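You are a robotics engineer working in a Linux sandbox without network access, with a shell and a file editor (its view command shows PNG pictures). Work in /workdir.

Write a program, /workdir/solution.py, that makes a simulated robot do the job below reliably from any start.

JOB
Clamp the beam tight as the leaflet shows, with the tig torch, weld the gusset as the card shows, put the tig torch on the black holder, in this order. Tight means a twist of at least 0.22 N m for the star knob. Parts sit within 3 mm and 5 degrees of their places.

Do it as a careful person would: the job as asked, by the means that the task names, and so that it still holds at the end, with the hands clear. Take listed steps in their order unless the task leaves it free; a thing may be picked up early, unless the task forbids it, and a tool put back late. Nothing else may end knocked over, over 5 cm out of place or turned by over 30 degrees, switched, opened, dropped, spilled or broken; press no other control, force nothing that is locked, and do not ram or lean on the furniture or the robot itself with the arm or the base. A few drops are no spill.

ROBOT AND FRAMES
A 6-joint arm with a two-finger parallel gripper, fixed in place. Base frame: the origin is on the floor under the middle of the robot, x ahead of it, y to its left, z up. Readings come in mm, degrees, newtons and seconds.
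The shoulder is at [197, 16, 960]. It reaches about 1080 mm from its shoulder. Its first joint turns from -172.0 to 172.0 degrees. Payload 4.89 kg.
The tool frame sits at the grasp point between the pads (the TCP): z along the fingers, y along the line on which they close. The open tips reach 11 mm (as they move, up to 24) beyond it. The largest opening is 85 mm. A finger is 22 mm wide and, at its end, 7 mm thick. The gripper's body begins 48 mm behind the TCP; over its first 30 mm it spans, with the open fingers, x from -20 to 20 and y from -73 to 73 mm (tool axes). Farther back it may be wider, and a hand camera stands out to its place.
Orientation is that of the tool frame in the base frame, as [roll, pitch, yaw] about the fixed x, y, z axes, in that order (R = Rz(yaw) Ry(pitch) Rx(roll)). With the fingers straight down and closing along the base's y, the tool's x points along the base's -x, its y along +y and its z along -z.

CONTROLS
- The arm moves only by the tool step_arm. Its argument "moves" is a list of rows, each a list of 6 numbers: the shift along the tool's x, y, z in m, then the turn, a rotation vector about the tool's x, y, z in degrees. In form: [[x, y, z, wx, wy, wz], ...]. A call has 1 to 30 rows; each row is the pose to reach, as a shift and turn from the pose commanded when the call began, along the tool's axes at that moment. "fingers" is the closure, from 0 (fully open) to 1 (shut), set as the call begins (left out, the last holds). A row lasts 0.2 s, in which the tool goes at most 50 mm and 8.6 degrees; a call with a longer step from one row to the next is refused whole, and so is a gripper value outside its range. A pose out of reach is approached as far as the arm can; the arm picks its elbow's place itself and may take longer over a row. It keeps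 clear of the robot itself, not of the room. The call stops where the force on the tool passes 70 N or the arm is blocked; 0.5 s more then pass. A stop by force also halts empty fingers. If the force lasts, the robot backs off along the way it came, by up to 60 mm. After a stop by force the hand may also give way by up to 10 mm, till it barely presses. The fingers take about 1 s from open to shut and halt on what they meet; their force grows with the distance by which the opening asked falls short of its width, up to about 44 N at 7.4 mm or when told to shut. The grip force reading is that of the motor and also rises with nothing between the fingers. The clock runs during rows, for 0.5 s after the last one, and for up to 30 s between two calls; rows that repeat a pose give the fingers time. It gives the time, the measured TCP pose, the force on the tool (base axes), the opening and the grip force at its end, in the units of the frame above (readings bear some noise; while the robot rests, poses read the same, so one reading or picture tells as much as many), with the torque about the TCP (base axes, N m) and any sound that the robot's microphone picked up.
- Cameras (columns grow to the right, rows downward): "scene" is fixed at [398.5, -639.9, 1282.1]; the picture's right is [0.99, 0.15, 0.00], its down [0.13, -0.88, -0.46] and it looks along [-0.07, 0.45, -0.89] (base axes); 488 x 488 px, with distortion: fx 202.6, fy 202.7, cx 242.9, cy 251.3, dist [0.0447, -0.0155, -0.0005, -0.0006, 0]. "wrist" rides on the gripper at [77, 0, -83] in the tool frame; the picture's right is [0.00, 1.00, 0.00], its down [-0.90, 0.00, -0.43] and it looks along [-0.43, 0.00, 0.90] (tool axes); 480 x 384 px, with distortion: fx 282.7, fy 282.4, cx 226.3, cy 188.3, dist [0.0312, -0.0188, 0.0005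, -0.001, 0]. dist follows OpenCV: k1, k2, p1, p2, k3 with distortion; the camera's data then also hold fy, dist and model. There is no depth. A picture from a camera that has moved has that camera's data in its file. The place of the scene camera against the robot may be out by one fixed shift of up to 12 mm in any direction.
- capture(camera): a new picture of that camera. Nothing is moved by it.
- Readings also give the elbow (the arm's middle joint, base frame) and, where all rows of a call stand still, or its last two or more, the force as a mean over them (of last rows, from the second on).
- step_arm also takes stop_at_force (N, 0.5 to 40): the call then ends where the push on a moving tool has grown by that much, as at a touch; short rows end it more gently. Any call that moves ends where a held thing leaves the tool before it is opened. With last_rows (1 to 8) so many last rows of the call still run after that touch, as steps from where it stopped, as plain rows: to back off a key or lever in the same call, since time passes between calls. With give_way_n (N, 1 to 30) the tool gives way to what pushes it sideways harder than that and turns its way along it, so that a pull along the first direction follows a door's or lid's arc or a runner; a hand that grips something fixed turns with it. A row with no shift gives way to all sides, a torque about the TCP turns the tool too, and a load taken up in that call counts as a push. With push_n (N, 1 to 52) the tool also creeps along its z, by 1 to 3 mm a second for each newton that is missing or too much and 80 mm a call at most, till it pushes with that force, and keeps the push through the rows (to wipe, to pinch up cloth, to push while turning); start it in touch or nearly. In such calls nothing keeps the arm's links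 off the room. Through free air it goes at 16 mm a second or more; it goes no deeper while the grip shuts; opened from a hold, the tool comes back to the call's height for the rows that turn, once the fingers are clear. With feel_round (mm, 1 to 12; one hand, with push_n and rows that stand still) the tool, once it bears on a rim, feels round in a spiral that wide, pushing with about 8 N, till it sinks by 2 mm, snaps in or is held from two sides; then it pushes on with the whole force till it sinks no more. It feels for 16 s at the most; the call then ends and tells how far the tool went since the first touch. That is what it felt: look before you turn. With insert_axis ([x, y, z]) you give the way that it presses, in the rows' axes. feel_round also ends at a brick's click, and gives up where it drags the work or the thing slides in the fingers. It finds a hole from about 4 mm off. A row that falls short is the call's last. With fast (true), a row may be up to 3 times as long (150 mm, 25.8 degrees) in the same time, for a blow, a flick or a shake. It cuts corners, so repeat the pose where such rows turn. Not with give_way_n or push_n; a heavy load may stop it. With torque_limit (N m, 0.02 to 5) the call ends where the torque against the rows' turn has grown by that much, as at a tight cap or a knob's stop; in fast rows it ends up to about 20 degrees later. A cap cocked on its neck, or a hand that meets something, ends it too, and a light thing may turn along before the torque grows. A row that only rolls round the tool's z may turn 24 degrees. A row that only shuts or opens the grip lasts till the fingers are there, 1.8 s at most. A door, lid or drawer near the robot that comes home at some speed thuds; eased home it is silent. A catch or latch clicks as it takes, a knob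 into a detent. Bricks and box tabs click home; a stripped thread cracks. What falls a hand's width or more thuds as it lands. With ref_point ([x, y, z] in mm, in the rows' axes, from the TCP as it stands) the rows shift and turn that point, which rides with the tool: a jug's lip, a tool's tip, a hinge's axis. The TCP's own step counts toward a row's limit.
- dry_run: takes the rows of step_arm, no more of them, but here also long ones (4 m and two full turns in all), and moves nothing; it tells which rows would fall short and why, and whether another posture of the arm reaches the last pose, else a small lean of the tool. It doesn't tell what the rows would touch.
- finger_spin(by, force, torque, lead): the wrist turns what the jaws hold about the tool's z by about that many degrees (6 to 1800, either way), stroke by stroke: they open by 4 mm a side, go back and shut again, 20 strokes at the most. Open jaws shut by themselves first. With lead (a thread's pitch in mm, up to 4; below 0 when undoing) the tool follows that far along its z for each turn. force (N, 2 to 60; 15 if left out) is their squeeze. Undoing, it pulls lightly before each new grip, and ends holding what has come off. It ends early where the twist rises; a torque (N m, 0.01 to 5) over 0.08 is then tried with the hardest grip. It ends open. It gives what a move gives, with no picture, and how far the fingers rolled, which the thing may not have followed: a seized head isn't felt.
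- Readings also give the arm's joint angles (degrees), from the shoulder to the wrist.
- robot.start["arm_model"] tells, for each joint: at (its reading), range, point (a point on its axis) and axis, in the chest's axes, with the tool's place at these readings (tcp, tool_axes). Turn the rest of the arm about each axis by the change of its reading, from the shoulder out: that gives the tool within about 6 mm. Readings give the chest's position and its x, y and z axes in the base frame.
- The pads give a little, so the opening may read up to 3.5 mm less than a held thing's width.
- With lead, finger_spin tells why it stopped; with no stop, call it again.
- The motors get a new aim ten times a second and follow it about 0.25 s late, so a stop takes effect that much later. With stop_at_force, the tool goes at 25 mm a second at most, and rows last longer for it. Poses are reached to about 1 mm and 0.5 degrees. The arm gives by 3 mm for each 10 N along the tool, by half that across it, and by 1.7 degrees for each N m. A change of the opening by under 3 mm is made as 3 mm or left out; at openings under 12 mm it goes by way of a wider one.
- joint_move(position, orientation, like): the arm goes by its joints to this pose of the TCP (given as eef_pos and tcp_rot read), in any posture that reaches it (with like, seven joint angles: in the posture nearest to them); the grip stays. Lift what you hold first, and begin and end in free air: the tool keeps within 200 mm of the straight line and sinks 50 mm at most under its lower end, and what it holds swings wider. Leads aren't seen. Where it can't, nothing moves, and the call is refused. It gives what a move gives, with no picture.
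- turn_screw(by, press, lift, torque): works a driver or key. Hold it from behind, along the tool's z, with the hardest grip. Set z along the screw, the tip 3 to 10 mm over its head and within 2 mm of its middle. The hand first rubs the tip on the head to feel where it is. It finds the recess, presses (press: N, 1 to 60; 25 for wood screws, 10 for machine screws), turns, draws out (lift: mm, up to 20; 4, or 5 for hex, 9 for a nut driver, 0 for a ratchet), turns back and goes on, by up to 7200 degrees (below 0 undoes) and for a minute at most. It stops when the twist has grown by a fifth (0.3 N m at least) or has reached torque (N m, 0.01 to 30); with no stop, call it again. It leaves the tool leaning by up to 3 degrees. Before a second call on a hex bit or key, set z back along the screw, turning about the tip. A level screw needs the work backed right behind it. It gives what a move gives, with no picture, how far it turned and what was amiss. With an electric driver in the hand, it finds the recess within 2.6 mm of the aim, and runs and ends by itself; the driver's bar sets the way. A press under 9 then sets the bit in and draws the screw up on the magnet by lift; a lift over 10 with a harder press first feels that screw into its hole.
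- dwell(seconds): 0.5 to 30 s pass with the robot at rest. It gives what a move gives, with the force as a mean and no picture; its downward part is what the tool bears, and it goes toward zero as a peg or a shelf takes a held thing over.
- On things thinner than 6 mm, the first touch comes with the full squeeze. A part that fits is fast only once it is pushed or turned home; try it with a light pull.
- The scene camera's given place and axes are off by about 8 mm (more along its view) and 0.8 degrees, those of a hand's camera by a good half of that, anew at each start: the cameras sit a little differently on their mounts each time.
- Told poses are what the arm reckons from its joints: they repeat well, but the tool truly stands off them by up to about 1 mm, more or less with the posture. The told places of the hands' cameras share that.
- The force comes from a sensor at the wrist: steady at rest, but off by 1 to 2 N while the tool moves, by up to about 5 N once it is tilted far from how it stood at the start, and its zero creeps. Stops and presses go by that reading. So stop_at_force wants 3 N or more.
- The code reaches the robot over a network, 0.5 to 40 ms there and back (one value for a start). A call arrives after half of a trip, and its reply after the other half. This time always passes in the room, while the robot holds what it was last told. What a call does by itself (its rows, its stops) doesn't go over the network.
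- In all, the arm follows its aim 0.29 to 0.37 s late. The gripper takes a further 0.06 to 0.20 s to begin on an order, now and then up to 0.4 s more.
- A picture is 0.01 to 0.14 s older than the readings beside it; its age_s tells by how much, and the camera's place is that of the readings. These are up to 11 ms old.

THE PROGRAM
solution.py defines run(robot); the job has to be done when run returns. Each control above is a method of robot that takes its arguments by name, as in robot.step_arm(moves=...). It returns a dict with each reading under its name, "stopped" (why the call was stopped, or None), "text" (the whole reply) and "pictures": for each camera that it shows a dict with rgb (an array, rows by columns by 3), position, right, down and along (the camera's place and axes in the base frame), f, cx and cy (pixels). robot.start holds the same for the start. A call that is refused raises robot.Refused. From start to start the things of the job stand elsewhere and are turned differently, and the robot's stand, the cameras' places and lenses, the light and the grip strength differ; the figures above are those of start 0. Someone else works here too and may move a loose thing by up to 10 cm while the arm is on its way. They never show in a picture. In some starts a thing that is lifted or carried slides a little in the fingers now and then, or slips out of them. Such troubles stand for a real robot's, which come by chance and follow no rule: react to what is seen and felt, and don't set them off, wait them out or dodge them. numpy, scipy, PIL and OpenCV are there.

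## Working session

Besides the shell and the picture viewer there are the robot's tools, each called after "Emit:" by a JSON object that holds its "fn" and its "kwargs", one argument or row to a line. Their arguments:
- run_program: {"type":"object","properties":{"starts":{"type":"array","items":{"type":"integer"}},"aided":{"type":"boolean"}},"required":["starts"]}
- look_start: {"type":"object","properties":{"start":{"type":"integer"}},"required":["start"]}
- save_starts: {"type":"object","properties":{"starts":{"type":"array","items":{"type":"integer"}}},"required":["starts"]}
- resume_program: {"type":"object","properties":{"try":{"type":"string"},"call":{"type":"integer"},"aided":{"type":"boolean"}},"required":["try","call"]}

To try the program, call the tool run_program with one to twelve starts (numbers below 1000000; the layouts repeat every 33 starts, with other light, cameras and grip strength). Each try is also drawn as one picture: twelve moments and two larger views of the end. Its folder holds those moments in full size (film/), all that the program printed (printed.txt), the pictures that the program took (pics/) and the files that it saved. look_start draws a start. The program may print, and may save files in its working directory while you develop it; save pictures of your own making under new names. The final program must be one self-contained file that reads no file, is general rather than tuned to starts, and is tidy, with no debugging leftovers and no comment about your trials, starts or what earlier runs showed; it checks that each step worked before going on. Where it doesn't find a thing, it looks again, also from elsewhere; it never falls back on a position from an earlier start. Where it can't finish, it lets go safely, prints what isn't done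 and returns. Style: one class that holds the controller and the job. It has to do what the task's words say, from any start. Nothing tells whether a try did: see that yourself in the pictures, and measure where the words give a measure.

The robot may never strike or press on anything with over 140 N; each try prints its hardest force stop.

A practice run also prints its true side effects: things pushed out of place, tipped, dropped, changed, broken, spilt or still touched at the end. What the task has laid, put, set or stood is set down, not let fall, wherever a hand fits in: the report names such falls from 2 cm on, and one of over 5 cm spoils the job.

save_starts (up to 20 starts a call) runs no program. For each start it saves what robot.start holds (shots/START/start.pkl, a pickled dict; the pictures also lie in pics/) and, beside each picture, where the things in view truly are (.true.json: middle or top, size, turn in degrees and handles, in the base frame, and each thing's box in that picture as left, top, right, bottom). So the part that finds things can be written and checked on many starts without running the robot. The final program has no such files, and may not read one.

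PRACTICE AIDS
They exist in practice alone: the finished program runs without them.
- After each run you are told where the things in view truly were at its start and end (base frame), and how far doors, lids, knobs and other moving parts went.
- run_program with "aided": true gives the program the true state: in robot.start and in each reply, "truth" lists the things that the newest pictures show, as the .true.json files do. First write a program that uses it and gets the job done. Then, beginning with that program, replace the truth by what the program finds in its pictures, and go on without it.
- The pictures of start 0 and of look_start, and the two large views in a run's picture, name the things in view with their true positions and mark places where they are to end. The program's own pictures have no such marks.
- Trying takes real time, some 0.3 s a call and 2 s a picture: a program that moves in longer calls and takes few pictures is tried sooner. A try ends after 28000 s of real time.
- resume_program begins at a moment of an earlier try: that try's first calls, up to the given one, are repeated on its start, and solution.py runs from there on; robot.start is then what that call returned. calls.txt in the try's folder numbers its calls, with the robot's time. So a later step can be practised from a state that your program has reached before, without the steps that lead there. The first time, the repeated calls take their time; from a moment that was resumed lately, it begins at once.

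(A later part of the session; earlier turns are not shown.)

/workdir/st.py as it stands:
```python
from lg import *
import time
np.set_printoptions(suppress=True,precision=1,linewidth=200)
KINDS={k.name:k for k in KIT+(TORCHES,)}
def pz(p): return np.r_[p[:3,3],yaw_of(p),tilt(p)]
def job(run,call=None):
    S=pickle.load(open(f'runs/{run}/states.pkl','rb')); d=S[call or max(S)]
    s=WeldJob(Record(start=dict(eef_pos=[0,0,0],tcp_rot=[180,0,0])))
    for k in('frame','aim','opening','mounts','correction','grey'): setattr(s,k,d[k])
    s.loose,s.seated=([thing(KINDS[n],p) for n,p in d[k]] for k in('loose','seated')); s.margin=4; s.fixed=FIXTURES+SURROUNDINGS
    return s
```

```bash
cd /workdir && ls && wc -l src/*.py
```

```text
base.py
cal.pkl
cal0.py
camu.py
cd.py
ch.sh
dd.sh
dump.py
dump2.py
e1.py
e10.py
e11.py
e12.py
e13.py
e14.py
e15.py
e2.py
e3.py
e4.py
e5.py
e6.py
e7.py
e8.py
e9.py
ed.py
h1.py
h2.py
h3.py
h4.py
h5.py
h6.py
h7.py
h8.py
he1.npy
ik0.py
lay.py
lg.py
lv.py
m1.py
m2.py
mk.sh
mont.py
off.py
par.sh
pics
rep.sh
res.py
rot.py
runs
shots
show.sh
solution.py
sq.sh
src
src_bak1
src_bak2
src_bak3
st.py
start0
t10.py
t11.py
t12.py
t13.py
t14.py
t15.py
t16.py
t2.py
t3.py
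t30.py
t31.py
t32.py
t33.py
t34.py
t35.py
t36.py
t37.py
t38.py
t4.py
t5.py
t6.py
t7.py
t8.py
t9.py
t_cal.py
t_ik.py
tb.py
tf.py
tp.py
tp2.py
tp3.py
v
views.py
w1.py
w10.py
w11.py
w12.py
w13.py
w14.py
w15.py
w16.py
w2.py
w3.py
w4.py
w5.py
w6.py
w7.py
w8.py
w9.py
   223 src/a_geom.py
   215 src/b2_cell.py
   105 src/b_arm.py
   263 src/c2_find.py
   199 src/c_see.py
   821 src/d_job.py
   109 src/d_job0.py
   242 src/d_job1.py
   103 src/dev.py
    29 src/explore1.py
    13 src/run1.py
    23 src/run2.py
    30 src/run3.py
    22 src/run4.py
    58 src/run5.py
    29 src/x1.py
    17 src/x2.py
    18 src/x3.py
    55 src/x4.py
     2 src/x5.py
     4 src/z_main.py
  2580 total
```

```bash
cd /workdir && export OMP_NUM_THREADS=1 && cat tf.py && time python3 tf.py 1 029_start42:569:close 029_start49:518:close 029_start61:641:close 029_start47:153:close 029_start54:92:close 029_start38:2094:close 029_start47:844:close 029_start47:1169:close 2>&1 | tail -120
```

```text
# offline test of the anywhere finder on logged locates: tf.py run:call[:n] ...
from st import *
import sys,re
TN={'locating pin':PINS,'short square tube':TUBES,'flat bar':BARS,'channel rib':RIBS,'gusset':GUSSETS,'clamp strap':STRAPS,'star knob':KNOBS,'tig torch':TORCHES}
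G=find_parts.__globals__
_L={}
def case(run,call):
    if run not in _L: _L[run]=pickle.load(open(f'runs/{run}/log.pkl','rb'))
    L=_L[run]; E=[e for e in L if e['call']<=call and e['tag'].startswith('loc')]
    last=E[-1]; E=[e for e in E if e['part'] is last['part']]
    k=KINDS[last['part'][0]]; P=last['part'][1]
    known=[thing(KINDS[n],p) for n,p in E[0]['things'] if not(n==k.name and np.allclose(p,P,atol=1e-6))]
    tr={}
    for e in E:
        for t in e['truth'] or ():
            if TN.get(t['name']) is k and 'centre' in t:
                c=apply(inv(e['frame']),t['centre'])
                if not any(u.kind is k and np.linalg.norm(middle_of(u)-c)<12 for u in known): tr[tuple(c.round(-1))]=(c.round(),t['tilt'])
    return E,k,P,known,list(tr.values())
def test(run,call,verbose=0,mode='wide'):
    E,k,P,known,tr=case(run,call); V=[view_of(e) for e in E]
    grey=job(run).grey; m=apply(P,k.middle); r=125
    if mode=='close': V=V[:4]; r=25
    elif len(V)>4 and mode=='wide': V=V[4:]
    area=np.clip(np.add.outer(m[:2],(-r,r)).ravel(),np.repeat(SEARCH_AREA[::2],2),np.repeat(SEARCH_AREA[1::2],2))
    out=[]; G['DEBUG']=lambda *a:out.append(a)
    t0=time.time(); f=find_parts(V,area,[k],known,grey,True)
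    best=[a for a in out if a[-1]][:1]
    print(run[4:],call,mode,len(V),k.name,'true',[(c.tolist(),t) for c,t in tr],'found',[(middle_of(x).round().tolist(),round(np.degrees(np.arccos(np.clip(x.pose[2,2],-1,1))))) for x in f],best[0][5] if best else '',f'{time.time()-t0:.0f}s',flush=True)
    for a in out[:verbose]: print('   ',*a[2:])
    return V,f
if __name__=='__main__':
    for a in sys.argv[2:]:
        r,c,mode=(a.split(':')+['wide'])[:3]; test(r,int(c),int(sys.argv[1]),mode)
start42 569 close 4 rib true [([9.0, -145.0, 12.0], 0)] found [([9.0, -145.0, 11.0], 4)] 0.78 0.75 54 3s
    [   9. -145.   11.] 4 -90 0.78 0.75 54 0.92 True
start49 518 close 4 rib true [([10.0, 145.0, 12.0], 0)] found [([11.0, 145.0, 12.0], 0)] 0.69 0.61 109 3s
    [ 11. 145.  12.] 0 90 0.69 0.61 109 0.77 True
start61 641 close 4 rib true [([7.0, -145.0, 12.0], 0)] found [([8.0, -145.0, 11.0], 3)] 0.80 0.73 59 3s
    [   8. -145.   11.] 3 -89 0.80 0.73 59 0.93 True
start47 153 close 4 pin true [([-52.0, -121.0, 16.0], 28)] found [([-53.0, -122.0, 16.0], 31)] 0.65 0.63 128 1s
    [ -53. -122.   16.] 31 101 0.65 0.63 128 0.53 True
start54 92 close 4 pin true [([60.0, -105.0, 25.0], 0)] found [([59.0, -106.0, 26.0], 0)] 0.72 0.68 141 1s
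    [  59. -106.   26.] 0 0 0.72 0.68 141 0.65 True
start38 2094 close 4 gusset true [([12.0, 1.0, 34.0], 0)] found [([13.0, -0.0, 35.0], 0)] 0.77 0.66 311 10s
    [13.  0. 13.] 180 -2 0.77 0.66 311 0.89 True
start47 844 close 4 gusset true [([9.0, 4.0, 38.0], 5)] found [([8.0, 4.0, 37.0], 5)] 0.80 0.69 276 10s
    [ 8.  6. 15.] 175 -2 0.80 0.69 276 0.89 True
start47 1169 close 4 strap true [([9.0, -104.0, 36.0], 8)] found [([9.0, -105.0, 36.0], 8)] 0.82 0.71 246 4s
    [   9. -105.   36.] 8 90 0.82 0.71 246 0.99 True
real	0m40.275s
user	0m36.336s
sys	0m3.809s
```

```bash
cd /workdir && cat src/a_geom.py src/b_arm.py
```

```text
"""Builds the short beam in its jig as the leaflet shows, welds the gusset and puts the torch back.

Lengths are in mm, angles in degrees, poses are 4x4 matrices. The jig frame has its origin in the
middle of the plate's top, x across the plate away from the robot, y along it and z up.
"""
from functools import lru_cache
from itertools import chain, combinations, islice, permutations, product
from types import SimpleNamespace as Record

import cv2
import numpy as np
from scipy import ndimage
from scipy.optimize import least_squares
from scipy.spatial.transform import Rotation

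# ---------------------------------------------------------------------------------------- poses

UP = np.array([0.0, 0.0, 1.0])


def unit(v):
    v = np.asarray(v, float)
    return v / np.maximum(np.linalg.norm(v, axis=-1, keepdims=True), 1e-9)


def shift(x=0.0, y=0.0, z=0.0):
    pose = np.eye(4)
    pose[:3, 3] = x, y, z
    return pose


def turn(x=0.0, y=0.0, z=0.0):
    """The turn about a rotation vector."""
    pose = np.eye(4)
    pose[:3, :3] = Rotation.from_rotvec([x, y, z], degrees=True).as_matrix()
    return pose


def inv(pose):
    return np.linalg.inv(pose)


def apply(pose, points):
    return np.asarray(points, float) @ pose[:3, :3].T + pose[:3, 3]


def twist(pose):
    """A pose as its shift and rotation vector."""
    return np.r_[pose[:3, 3], Rotation.from_matrix(pose[:3, :3]).as_rotvec(degrees=True)]


def untwist(six):
    return shift(*six[:3]) @ turn(*six[3:])


def yaw_of(pose):
    return np.degrees(np.arctan2(pose[1, 0], pose[0, 0]))


def wrap(angle, period=360.0):
    return (angle + period / 2) % period - period / 2


def apart(first, second):
    """The distance and the angle between two poses."""
    return np.linalg.norm(twist(inv(first) @ second).reshape(2, 3), axis=1)


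def tilt(pose):
    """How far a pose's z axis is from the vertical."""
    return np.degrees(np.arccos(min(abs(pose[2, 2]), 1.0)))


def fallen(pose):
    return pose[2, 2] < 0.985


def withdrawn(tool, distance):
    """A tool pose drawn up by a distance, along its pads."""
    return shift(*distance * unit(UP - tool[2, 1] * tool[:3, 1])) @ tool


def about(point, pose):
    """The same turn, about another point."""
    return shift(*point) @ pose @ shift(*-np.asarray(point))


def aligning(source, goal):
    """The least turn that takes one direction to another."""
    axis = np.cross(source, goal)
    return turn(*unit(axis) * np.degrees(np.arctan2(np.linalg.norm(axis), np.dot(source, goal))))


def line(start, goal, step):
    """The poses on the straight way from one pose to another, at most step mm and 6 degrees apart."""
    way = twist(inv(start) @ goal)
    count = int(max(apart(start, goal) / (step, 6))) + 1
    return [start @ untwist(way * (k + 1) / count) for k in range(count)]


def mean_pose(poses):
    return poses[0] @ untwist(np.mean([twist(inv(poses[0]) @ p) for p in poses], 0))


def flat(x, y, z, yaw=0.0):
    return shift(x, y, z) @ turn(z=yaw)


def hand(x, y, z, heading=0.0, lean=0.0):
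    """A tool pose, fingers down. The camera looks toward heading; lean swings its view down."""
    return flat(x, y, z, heading) @ turn(y=180 + lean)


# --------------------------------------------------------------------------------------- shapes
# A shape is a set of convex solids (as planes) with sample points on their edges. Each sample
# holds: point, tangent, the normals of the two faces that meet there, and whether it is smooth.


def shape_of(samples, solids, corners):
    bounds = np.reshape([(c.min(0), c.max(0)) for c in corners], (-1, 2, 3))
    return Record(samples=samples, solids=solids, corners=corners, bounds=bounds)


def edge(a, b, n1, n2, smooth=0.0, step=2.5):
    a, b = np.asarray(a, float), np.asarray(b, float)
    count = max(1, int(round(np.linalg.norm(b - a) / step)))
    points = a + (np.arange(count)[:, None] + 0.5) / count * (b - a)
    return np.c_[points, np.tile(np.r_[unit(b - a), n1, n2, smooth], (count, 1))]


def loft(rings, smooth=False, step=2.5):
    """The convex solid through a stack of (outline, z); the outlines run counterclockwise."""
    rings = [np.c_[np.asarray(outline, float), np.full(len(outline), z)] for outline, z in rings]
    count = len(rings[0])
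    sides = [unit(np.cross(np.roll(lo, -1, 0) - lo, hi - lo)) for lo, hi in zip(rings, rings[1:])]
    faces = [np.tile([0, 0, -1.0], (count, 1)), *sides, np.tile([0, 0, 1.0], (count, 1))]
    samples = []
    for k, ring in enumerate(rings):
        for i in range(count):
            samples.append(edge(ring[i], ring[(i + 1) % count], faces[k][i], faces[k + 1][i], 0, step))
            if k < len(sides):
                samples.append(edge(ring[i], rings[k + 1][i], sides[k][i - 1], sides[k][i], smooth, step))
    planes = [np.c_[n, (n * ring).sum(1)] for n, ring in zip(sides, rings)]
    planes.append([[0, 0, -1, -rings[0][0, 2]], [0, 0, 1, rings[-1][0, 2]]])
    return shape_of(np.vstack(samples), [np.vstack(planes)], [np.vstack(rings)])


def oblong(x0, x1, y0, y1):
    return [(x0, y0), (x1, y0), (x1, y1), (x0, y1)]


def circle(radius, count=24, x=0.0, y=0.0):
    angles = np.arange(count) * 2 * np.pi / count
    return np.c_[x + radius * np.cos(angles), y + radius * np.sin(angles)]


def box(x0, x1, y0, y1, z0, z1, step=2.5):
    outline = oblong(x0, x1, y0, y1)
    return loft([(outline, z0), (outline, z1)], step=step)


def lathe(profile, x=0.0, y=0.0):
    """A convex solid of revolution from (radius, z) pairs."""
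    return loft([(circle(radius, 24, x, y), z) for radius, z in profile], smooth=True)


def rounded_box(x, y, z, radius):
    """A box that reaches x, y and z to either side, with all its edges rounded."""
    arc = circle(radius, 12)[:4]
    rings = [([(i * (x - radius + size * a / radius), j * (y - radius + size * b / radius))
               for i, j in ((1, 1), (-1, 1), (-1, -1), (1, -1)) for a, b in arc[::i * j]], side * (z - radius + height))
             for side in (-1, 1) for size, height in np.maximum(arc, (0.3, 0))[::side]]
    return loft(rings)


def outlined(shape):
    """The shape with no edges but its outline."""
    return shape_of(np.c_[shape.samples[:, :12], np.ones(len(shape.samples))], shape.solids, shape.corners)


def cable(radius, *points):
    """A chain of square rods through the points."""
    return join(*(placed(box(-radius, radius, -radius, radius, -2, np.linalg.norm(way) + 2, 99), shift(*a) @ aligning(UP, unit(way)))
                  for a, way in zip(points, np.diff(points, axis=0))))


def marking(outline, z):
    """An outline on a level face: a painted ring or the mouth of a hole."""
    ring = np.c_[np.asarray(outline, float), np.full(len(outline), z)]
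    samples = [edge(a, b, (0, 0, 1), (0, 0, -1)) for a, b in zip(ring, np.roll(ring, -1, 0))]
    return shape_of(np.vstack(samples), [], [])


def filled(surface, *pieces):
    """A shape with the edges of a surface that isn't convex, and convex pieces as its body."""
    body = join(*pieces)
    return shape_of(surface.samples, body.solids, body.corners)


def join(*shapes):
    return shape_of(np.vstack([s.samples for s in shapes]), [p for s in shapes for p in s.solids],
                    [c for s in shapes for c in s.corners])


def placed(shape, pose):
    s, rot = shape.samples, pose[:3, :3]
    samples = np.c_[apply(pose, s[:, :3]), s[:, 3:6] @ rot.T, s[:, 6:9] @ rot.T, s[:, 9:12] @ rot.T, s[:, 12]]
    solids = [np.c_[p[:, :3] @ rot.T, p[:, 3] + p[:, :3] @ rot.T @ pose[:3, 3]] for p in shape.solids]
    return shape_of(samples, solids, [apply(pose, c) for c in shape.corners])


def hidden(points, eye, solids, grow=-0.3):
    """Which points have one of the solids between them and the eye."""
    rays = eye - points
    out = np.zeros(len(points), bool)
    for planes in solids:
        slope = rays @ planes[:, :3].T
        slope[np.abs(slope) < 1e-9] = 1e-9
        reach = (planes[:, 3] + grow - points @ planes[:, :3].T) / slope
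        enter = np.where(slope < 0, reach, 0).max(1)
        leave = np.where(slope > 0, reach, 1).min(1)
        out |= np.maximum(enter, 0) < leave
    return out


# ------------------------------------------------------------------------------------ the robot

SHOULDER = np.array([60.0, 0.0, 960.0])
UPPER_ARM, FOREARM, SIDE_STEP, WRIST_STEP, TOOL_LENGTH = 425.0, 392.0, 134.0, 100.0, 242.0
JOINT_LOW = np.array([-165.0, -90.0, 10.0, -60.0, 20.0, -171.0])
JOINT_HIGH = np.array([165.0, 108.0, 160.0, 218.0, 143.0, 171.0])
LEAST_PAN = -105.0
ARM_RADIUS, FULL_OPENING = 61.0, 85.0


def joints_for(tool):
    """The elbow-up joint angles for a tool pose in the base frame, or None if out of reach."""
    x_axis, z_axis = tool[:3, 0], tool[:3, 2]
    wrist = tool[:3, 3] - TOOL_LENGTH * z_axis - SHOULDER
    radius = np.hypot(wrist[0], wrist[1])
    if radius < 2 * SIDE_STEP:
        return None
    pan = np.arctan2(wrist[1], wrist[0]) - np.arcsin(SIDE_STEP / radius)
    out, side = np.array([np.cos(pan), np.sin(pan), 0]), np.array([-np.sin(pan), np.cos(pan), 0])
    step = unit(np.cross(z_axis, side))
    inner = wrist - WRIST_STEP * step
    cosine = ((inner @ out) ** 2 + inner[2] ** 2 - UPPER_ARM ** 2 - FOREARM ** 2) / (2 * UPPER_ARM * FOREARM)
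    if abs(cosine) > 1:
        return None
    elbow = np.arccos(cosine)
    lift = np.arctan2(inner @ out, inner[2]) - np.arctan2(FOREARM * np.sin(elbow), UPPER_ARM + FOREARM * cosine)
    pitch = lift + elbow + np.arctan2(step[2], step @ out)
    roll = np.arctan2(-x_axis @ np.cross(z_axis, step), -x_axis @ step)
    q = np.degrees([pan, lift, elbow, pitch, np.arccos(z_axis @ side), roll])
    return q if np.all((q > JOINT_LOW) & (q < JOINT_HIGH)) else None


def posture(q):
    """The tool pose at these joint angles, and the middles of balls that wrap forearm and wrist."""
    elbow = shift(*SHOULDER) @ turn(z=q[0]) @ turn(y=q[1]) @ shift(z=UPPER_ARM) @ turn(y=q[2])
    wrist = elbow @ shift(z=FOREARM) @ turn(y=-q[3]) @ shift(y=SIDE_STEP)
    flange = wrist @ shift(x=WRIST_STEP) @ turn(x=90 - q[4]) @ turn(y=180) @ turn(z=q[5])
    centres = np.vstack([apply(elbow, [(0, 7, z) for z in np.linspace(0, FOREARM, 8)]),
                         apply(wrist, [(0, -90, 0), (0, -45, 0), (-20, 0, 0), (50, 0, 0)]),
                         apply(flange, [(0, 0, -20), (0, 0, 30), (0, 0, 70)])])
    return flange @ shift(z=TOOL_LENGTH), centres


def tip_depth(opening):
    """How far the fingertips reach beyond the TCP: they swing on links 57 mm long."""
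    return np.sqrt(57.1 ** 2 - (opening / 2 - 5.2) ** 2) - 32.8


def hand_blocks(opening):
    """The hand as boxes (x0, x1, y0, y1, z0, z1) in the tool frame, pads first."""
    y, tip = opening / 2, tip_depth(opening)
    finger = [(-11, 11, y, y + 7.5, tip - 38, tip),
              (-9, 9, y + 7.5, y + 10, tip - 38, tip - 4),
              (-9, 9, y + 10, y + 14, tip - 38, tip - 11),
              (-16, 16, y, y + 35, tip - 62, tip - 38)]
    fingers = [b for x0, x1, y0, y1, z0, z1 in finger
               for b in ((x0, x1, y0, y1, z0, z1), (x0, x1, -y1, -y0, z0, z1))]
    span = min(75, y + 58)
    return fingers + [(-20, 20, -span, span, -100, min(-45, tip - 56)), (-39, 39, -39, 39, -175, -104),
                      (-59, -30, -21, 21, -126, -86), (39, 63, -10, 10, -130, -104),
                      (61, 101, -22, 22, -120, -80)]


def skin(block, step):
    """Points all over the faces of a box."""
    axes = [np.linspace(lo, hi, max(2, int(np.ceil((hi - lo) / step)) + 1))
            for lo, hi in zip(block[::2], block[1::2])]
    points = np.stack(np.meshgrid(*axes), -1).reshape(-1, 3)
    return points[((points == block[::2]) | (points == block[1::2])).any(1)]


@lru_cache(maxsize=None)
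def hand_points(opening):
    blocks = hand_blocks(opening)
    return np.vstack([skin(b, 5.5) for b in blocks[:6]] + [skin(b, 12) for b in blocks[6:]])


def solids_near(shapes, low, high):
    """The planes, corners and bounds of those solids of the shapes that reach into a box."""
    return [(shape.solids[k], shape.corners[k], shape.bounds[k]) for shape in shapes
            for k in np.flatnonzero(((shape.bounds[:, 0] < high) & (shape.bounds[:, 1] > low)).all(1))]


def clearance(points, shapes, radius=0.0):
    """The least distance, up to 30 mm, from balls round these points to the shapes."""
    least, columns = 30.0, points.T.copy()
    low, high = columns.min(1, initial=np.inf), columns.max(1, initial=-np.inf)
    for planes, _, (lo, hi) in solids_near(shapes, low - radius - least, high + radius + least):
        gap = np.maximum(lo[:, None] - columns, columns - hi[:, None]).max(0)
        near = gap < least + radius
        if near.any():
            least = min(least, np.maximum((planes[:, :3] @ columns[:, near] - planes[:, 3:]).max(0), gap[near]).min() - radius)
    return least


def hand_clearance(tool, opening, shapes):
    """The least distance from the hand to the shapes."""
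    points = apply(tool, hand_points(round(opening)))
    corners = [c for _, c, _ in solids_near(shapes, points.min(0) - 30, points.max(0) + 30)]
    corners = apply(inv(tool), np.vstack(corners + [np.zeros((0, 3))])).T.copy()
    blocks = np.array(hand_blocks(opening))[..., None]
    poke = np.maximum(blocks[:, ::2] - corners, corners - blocks[:, 1::2]).max(1).min(initial=30)
    return min(poke, clearance(points, shapes))
```

```bash
cd /workdir && cat src/b2_cell.py
```

```text
# ------------------------------------------------------------------------------ the jig and kit

BENCH = -18.0
BENCH_AREA = (-251.5, 480.0, -545.0, 590.0)
HOLES = np.array([(50.5, 130), (50.5, -130), (-29.2, 169), (-29.2, -169), (-50.5, 130), (-50.5, -130)])
RINGS = join(*(marking(circle(radius, 24, x, y), 0) for x, y in HOLES for radius in (5.5, 8.1, 11.4)))
MIDDLE, STUD, BLOCK = 8.5, 105.0, 145.0
LENGTHWAYS = turn(x=90)


def mirrored(*shapes):
    """The shapes and their mirror images across the middle of the jig."""
    return join(*shapes, *(placed(s, np.diag([1.0, -1, 1, 1])) for s in shapes))


def beam(x, y, z0, z1, bevel):
    """A box that reaches x and y to either side, with its long edges bevelled."""
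    half = [(x - bevel, z0), (x, z0 + bevel), (x, z1 - bevel), (x - bevel, z1)]
    section = half + [(-a, b) for a, b in half[::-1]]
    return placed(loft([(section, -y), (section, y)]), LENGTHWAYS)


JIG = join(box(-76, 76, -200, 200, BENCH, 0), box(59, 76, -125, -100, 0, 10), mirrored(
    lathe([(4, 0), (4, 45)], MIDDLE, STUD), box(-15, 32, BLOCK - 8.5, BLOCK + 8.5, 0, 16), box(-15, 32, 34, 46, 0, 21),
    box(-4, 21, 46, 52, 0, 27.5), box(24.5, 48, 161, 169, 0, 19),
    lathe([(8, 0), (8, 7)], 64, 187), lathe([(8, 0), (8, 7)], -64, 187)))
SOCKETS = np.vstack([HOLES, list(product((23.5, 73.5), (275, 330, 385)))])
PIN_RACK = join(box(2.5, 93.5, 250, 410, BENCH, 1), *(marking(circle(6, 16, x, y), 1) for x, y in SOCKETS[6:]))
RACK_SIDE = -144.5
BAR_RACK = join(box(-145, -108, -102, 142, BENCH, -16),
                *(box(x, x + 12.5, y, y + 24, BENCH, -2) for x in (RACK_SIDE, -121) for y in (-102, 118)))
HOLDER = join(box(-185, -130, -379, -245, BENCH, -12),
              *(box(x0, x1, y, y + 12, BENCH, top) for y in (-267, -369)
                for x0, x1, top in ((-177, -136, 49), (-177, -173, 66), (-140, -136, 66))),
              *(box(-168, -145, y, y + 15, 39, 52) for y in (-255, -384)))
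PLACARDS = join(loft([(oblong(185, 480, 110, 575), BENCH), (oblong(345, 480, 110, 575), 290)], step=99),
                loft([(oblong(215, 480, -185, 110), BENCH), (oblong(345, 480, -185, 110), 230)], step=99))
WELDER = join(box(246, 520, -441, -301, BENCH, 186), box(255, 520, -390, -352, 186, 240), box(226, 246, -428, -388, 75, 115),
              *(box(223, 246, y - 14, y + 14, 9, 37) for y in (-332, -408)))
LEAD = join(cable(7, (-156.5, -400, 60), (-156.5, -440, 52), (-153, -473, 28), (-125, -508, -3), (-85, -539, -15), (10, -555, -15)),
            cable(7, (228, -408, 23), (190, -413, 16), (150, -429, -8), (134, -452, -15), (155, -485, -15), (250, -487, -15)))
SURROUNDINGS = [PLACARDS, WELDER, LEAD]
FIXTURES = [JIG, PIN_RACK, BAR_RACK, HOLDER]
BENCH_TOP = marking(oblong(*BENCH_AREA), BENCH)

TORCH_HOME = flat(-156.5, -312, 60)
TORCH_HEAD = shift(0, 101.5, -58.3) @ turn(x=11.8)
TORCH = outlined(join(
    rounded_box(11, 61, 10.5, 4), *(placed(lathe(p), LENGTHWAYS) for p in ([(6.5, -84), (6.5, -61)], [(6, 61), (6, 74)])),
    *(placed(lathe(p), TORCH_HEAD) for p in ([(0.3, 0), (1, 2), (1, 5)], [(4.7, 5), (5.3, 27)],
                                             [(5.3, 27), (8.3, 36), (8.7, 70)], [(5, 70), (5, 92)]))))

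PIN = join(lathe([(3.5, 0), (5, 2), (5, 14)]), lathe([(8, 14), (8, 39), (5, 45)]))
TUBE = join(beam(12.5, 160, 0, 25, 1.2),
            *(placed(marking(oblong(-10.5, 10.5, 2, 23), 160), turn(z=a) @ LENGTHWAYS) for a in (0, 180)))
BAR = box(-4, 4, -160, 160, 0, 25)
CHANNEL = [(-12.5, 0), (-9.5, 0), (-9.5, 22), (9.5, 22), (9.5, 0), (12.5, 0), (12.5, 25), (-12.5, 25)]
RIB = filled(placed(loft([(CHANNEL, -24), (CHANNEL, 24)]), LENGTHWAYS),
             box(-12.5, -9.5, -24, 24, 0, 25), box(9.5, 12.5, -24, 24, 0, 25), box(-12.5, 12.5, -24, 24, 22, 25))
GUSSET = join(box(-24, 24, -45, 45, 0, 4), lathe([(10, 4), (10, 26)]), marking(circle(4.5), 26))
STRAP = join(box(-11, 11, -48, 48, 0, 12), marking(circle(5), 12))
STAR = circle(1, 60) * (13.6 + 4.3 * np.abs(np.cos(np.arange(60) * np.pi / 10)) ** 1.3)[:, None]
KNOB = join(lathe([(8.5, 0), (8.5, 11)]), marking(circle(4.3), 25),
            filled(loft([(STAR, 11), (STAR, 25)], smooth=True), loft([(circle(13, 12), z) for z in (11, 25)]),
                   *(loft([(circle(3.6, 8, x, y), z) for z in (11, 25)]) for x, y in circle(13.6, 6))))


def handle(point, way, width, bite, cost=0.0):
    """A place to pinch: the closing line's middle and way (an azimuth or UP), and how far the pads should reach below it."""
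    across = UP if way is UP else turn(z=way)[:3, 0]
    return Record(point=np.array(point, float), across=across, width=width, bite=bite, cost=cost)


def resting(shape, pose):
    """The pose of a shape, turned like this, that lies on the level z = 0 over the origin."""
    corners = apply(pose, np.vstack(shape.corners))
    middle = (corners.min(0) + corners.max(0)) / 2
    return shift(-middle[0], -middle[1], -corners[:, 2].min()) @ pose


def kind(name, shape, colour, period, most_tilt, handles, places, entry, falls=(), leanings=(), doubles=(), props=(), flips=()):
    """A sort of part.

    period is the angle about z after which it looks the same, most_tilt how far from upright it can seem to be,
    and entry how far above its place it can first meet the jig. falls are the other ways in which it can be
    laid down, leanings those in which it is often found, and doubles the turns after which it looks much the same.
    props are poses on a fixture that help a fallen part up again, flips the angles about y that change nothing.
    """
    corners, s = np.vstack(shape.corners), shape.samples[::3]
    middle = (corners.min(0) + corners.max(0)) / 2
    rests = [shift(z=-corners[:, 2].min())] + [resting(shape, turn(*way)) for way in (*falls, *leanings)]
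    return Record(name=name, shape=shape, colour=colour, period=period, turns=[turn(z=a) for a in range(0, 360, period)],
                  most_tilt=most_tilt, handles=handles, places=places, entry=entry, props=props, rests=rests, landings=rests[:1 + len(falls)],
                  doubles=doubles, flips=[about(middle, turn(y=a)) for a in (0, *flips)], middle=middle, reach=np.ptp(corners, axis=0).max() / 2,
                  long=np.ptp(corners[:, 1]) > 200, inner=s[:, :3] - 2.5 * unit(s[:, 6:9] + s[:, 9:12]))


# Colours against the bench's grey: log(red / green) and log(blue / green), and how far each may stray.
SHINY, STEEL = (-0.055, 0.04, 0.035, 0.16), (0.075, 0.0, 0.045, 0.07)
YELLOW, RED, BLUE = (0.07, -0.58, 0.2, 0.24), (0.95, 0.0, 0.4, 0.3), (-0.5, 0.6, 0.4, 0.4)
PINS = kind("pin", PIN, SHINY, 15, 130,
            [handle((0, 0, z), a, 16, 6, cost) for a in range(0, 180, 15) for z, cost in ((26, 0), (31, 0.6))]
            + [handle((0, y, 22.5), UP, 45, 6, 2) for y in (0, 6, -6)],
            [flat(x, y, -14) for x, y in HOLES], 14, falls=[(0, 90)], leanings=[(0, 75), (0, 60)])
ALONG = [((0, y, z), bite, abs(y) / 6 + cost) for y in (0, 12, -12, 24, -24)
         for z, bite, cost in ((12.5, 8, 0), (19, 8, 2.6), (22, 2, 6))]
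TUBES = kind("square tube", TUBE, STEEL, 180, 45, [handle(p, 0, 25, bite, cost) for p, bite, cost in ALONG], [flat(-29, 0, 0)], 31,
             flips=(90, 180, 270))
BARS = kind("flat bar", BAR, STEEL, 180, 90, [handle(p, 0, 8, bite, cost) for p, bite, cost in ALONG] + [handle((0, 0, 12.5), UP, 25, 2)],
            [flat(37.5, 0, 0)], 31, falls=[(0, 90)], flips=(180,),
            props=[flat(RACK_SIDE - 4.5, 20, -2, yaw) @ resting(BAR, turn(y=roll)) for yaw in (0, 180) for roll in (90, -90)])
RIBS = kind("rib", RIB, STEEL, 180, 180,
            [handle((0, y, 18), 0, 25, 7, abs(y) / 8) for y in (0, 10, -10)]
            + [handle((0, 0, z), 90, 48, 8, 1) for z in (18, 12.5)] + [handle((0, 0, 12.5), UP, 25, 8, 1)],
            [flat(MIDDLE, y, 0, 90) for y in (BLOCK, -BLOCK)], 25,
            falls=[(0, 90), (90, 0), (0, 180)], doubles=[about((0, 0, 12.5), turn(y=a)) for a in (90, 180, 270)])
GUSSETS = kind("gusset", GUSSET, STEEL, 180, 180,
               [handle((0, 0, 17), a, 20, 8, 0.3 * (a % 90 > 0)) for a in range(0, 180, 15)]
               + [handle((0, y, 2), 0, 48, 8, cost) for y, cost in ((32, 3), (-32, 3), (0, 4))]
               + [handle((x, y, 2), UP, 4, 6, 3) for x in (15, -15) for y in (24, -24)],
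               [flat(MIDDLE, 0, 21)], 7, falls=[(0, 50), (68, 0), (0, 122.5), (0, 180)], leanings=[(148, 0)],
               doubles=[about((0, 0, 2), turn(y=180))])
STRAPS = kind("strap", STRAP, YELLOW, 180, 90,
              [handle((0, y, 6), 0, 22, 4, abs(y) / 12) for y in (0, 18, -18, 36, -36)] + [handle((x, 0, 6), UP, 12, 4) for x in (0, 6, -6)],
              [flat(MIDDLE, y, 25, 90) for y in (STUD, -STUD)], 20, falls=[(0, 50), (0, 90)], flips=(180,))
KNOBS = kind("star knob", KNOB, RED, 60, 180, [handle((0, 0, 19), a, 35, 8, 1.5 * (a % 60 == 0)) for a in range(0, 180, 30)],
             [flat(MIDDLE, y, 37) for y in (STUD, -STUD)], 8,
             falls=[(90, 0), (0, 180)], leanings=[(58, 0)], doubles=[turn(z=20), turn(z=-20)])
TORCHES = kind("tig torch", TORCH, BLUE, 360, 100,
               [handle((0, y, 0), way, width, 8, (24 - y) / 12) for way, width in ((0, 22), (UP, 21)) for y in (24, 12, 0)],
               [TORCH_HOME], 18, falls=[(0, 90), (0, -90)], props=[shift(z=8) @ TORCH_HOME @ turn(y=roll) for roll in (35, -35)])
TORCHES.inner = TORCHES.inner[np.abs(TORCHES.inner[:, 1]) < 58]
KIT = PINS, TUBES, BARS, RIBS, GUSSETS, STRAPS, KNOBS


def thing(of_kind, pose, upset=False):
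    """A part in a pose. One that is upset has had a fall or a knock, and may lie in any way and on anything."""
    if pose[2, 2] < 0.7:
        pose = max((pose @ flip for flip in of_kind.flips), key=lambda p: round(p[2, 2], 3))
    if of_kind is PINS and fallen(pose):
        pose = pose @ turn(z=np.degrees(np.arctan2(-pose[2, 1], -pose[2, 0])))
    return Record(kind=of_kind, pose=pose, body=placed(of_kind.shape, pose), upset=upset, measured=0, wedged=False)


def attitudes(of_kind):
    """Poses that between them come near to every way in which a part can lie or lean."""
    k, corners = np.arange(4000), np.vstack(of_kind.shape.corners) - of_kind.middle
    heights, angles = np.linspace(1, np.cos(np.radians(of_kind.most_tilt)), len(k)), k * np.pi * (3 - 5 ** 0.5)
    ups = np.c_[np.c_[np.cos(angles), np.sin(angles)] * np.sqrt(1 - heights ** 2)[:, None], heights]
    ups = ups[np.abs(ups[:, 1]) * of_kind.reach < 34]
    poses, gaps = list(of_kind.rests), np.full(len(ups), np.inf)
    for pose in poses:
        for t in of_kind.turns:
            gaps = np.minimum(gaps, np.abs((ups - (pose @ t)[2, :3]) @ corners[::1 + len(corners) // 60].T).max(1))
        if pose is poses[-1] and gaps.max() > (5.5 if of_kind is not TORCHES else 16):
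            poses.append(resting(of_kind.shape, aligning(ups[gaps.argmax()], UP)))
    return poses


def middle_of(part):
    return apply(part.pose, part.kind.middle)


def on_jig(part):
    return (np.abs(middle_of(part)[:2]) < (76, 200)).all()


def lowest(shape, pose):
    return apply(pose, np.vstack(shape.corners))[:, 2].min()


def edge_room(part):
    """How far a part keeps from the edges of the bench."""
    corners = np.vstack(part.body.corners)[:, :2]
    return min((corners - BENCH_AREA[::2]).min(), (BENCH_AREA[1::2] - corners).min())


def landings(part):
    """The ways to lay a part down, each turned as little as can be: those nearer to upright, and last as it lies."""
    angle, poses = lambda pose: apart(pose, part.pose)[1], []
    for rest in part.kind.landings:
        spins = [(part.pose @ inv(rest @ t), rest @ t) for t in part.kind.turns]
        poses.append(min((turn(z=np.degrees(np.arctan2(s[1, 0] - s[0, 1], s[0, 0] + s[1, 1]))) @ pose for s, pose in spins), key=angle))
    as_it_lies = min(poses, key=angle)
    return [pose for pose in poses if pose[2, 2] > as_it_lies[2, 2] + 0.1 and part.kind is not PINS] + [as_it_lies]


def grip_at(part, pinch, flip, lean, bite, skew, level, cost):
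    """The tool's pose, and the part's pose in the tool, for one way to take a part by a handle."""
    across, point = part.pose[:3, :3] @ pinch.across, apply(part.pose, pinch.point)
    sine, cosine = abs(np.sin(np.radians(lean))), np.cos(np.radians(lean))
    inward = min(22, bite / max(sine, 1e-6)) / 2
    tool = hand(*point, np.degrees(np.arctan2(across[1], across[0])) + 90 + flip, lean)
    tool = tool @ shift(np.sign(lean) * (11 - inward), 0, (bite - inward * sine) / cosine - tip_depth(pinch.width))
    square = about(point, aligning(across * [1, 1, 0], across)) @ tool
    span = pinch.width / np.cos(np.radians(skew)) + 22 * np.tan(np.radians(abs(skew))) + 25 * level * abs(across[2])
    return Record(tool=about(point, turn(z=skew)) @ (tool if level else square), hold=inv(square) @ part.pose,
                  width=pinch.width, span=span, skew=skew, cost=cost)


def grips(part, skews=(0,), lean_step=10):
    """The ways to take a part, best first.

    A skew grip comes down turned against the part, and a level one doesn't follow its slope:
    the closing fingers then draw the part square.
    """
    pinches = [(h, abs(part.pose[2, :3] @ h.across)) for h in part.kind.handles]
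    pinches = [(h, level, h.cost + (4 + 3 * slope if level else 10 * slope ** 2)) for h, slope in pinches for level in (False, True)
               if slope < (0.2 if part.kind is PINS else 0.72) and (slope > 0.2 or not level)]
    ways = [(h, flip, lean, h.bite - less, skew, level, cost + 0.4 * less + (lean / 30) ** 2 + abs(skew) / 8)
            for (h, level, cost), flip, lean, less, skew in product(pinches, (0, 180), np.arange(-60, 61, lean_step), (0, 2, 4, 6), skews)
            if h.bite - less >= 2 and (not skew or h.width <= 25 and not level)]
    return (grip_at(part, *way) for way in sorted(ways, key=lambda way: way[-1]))
```

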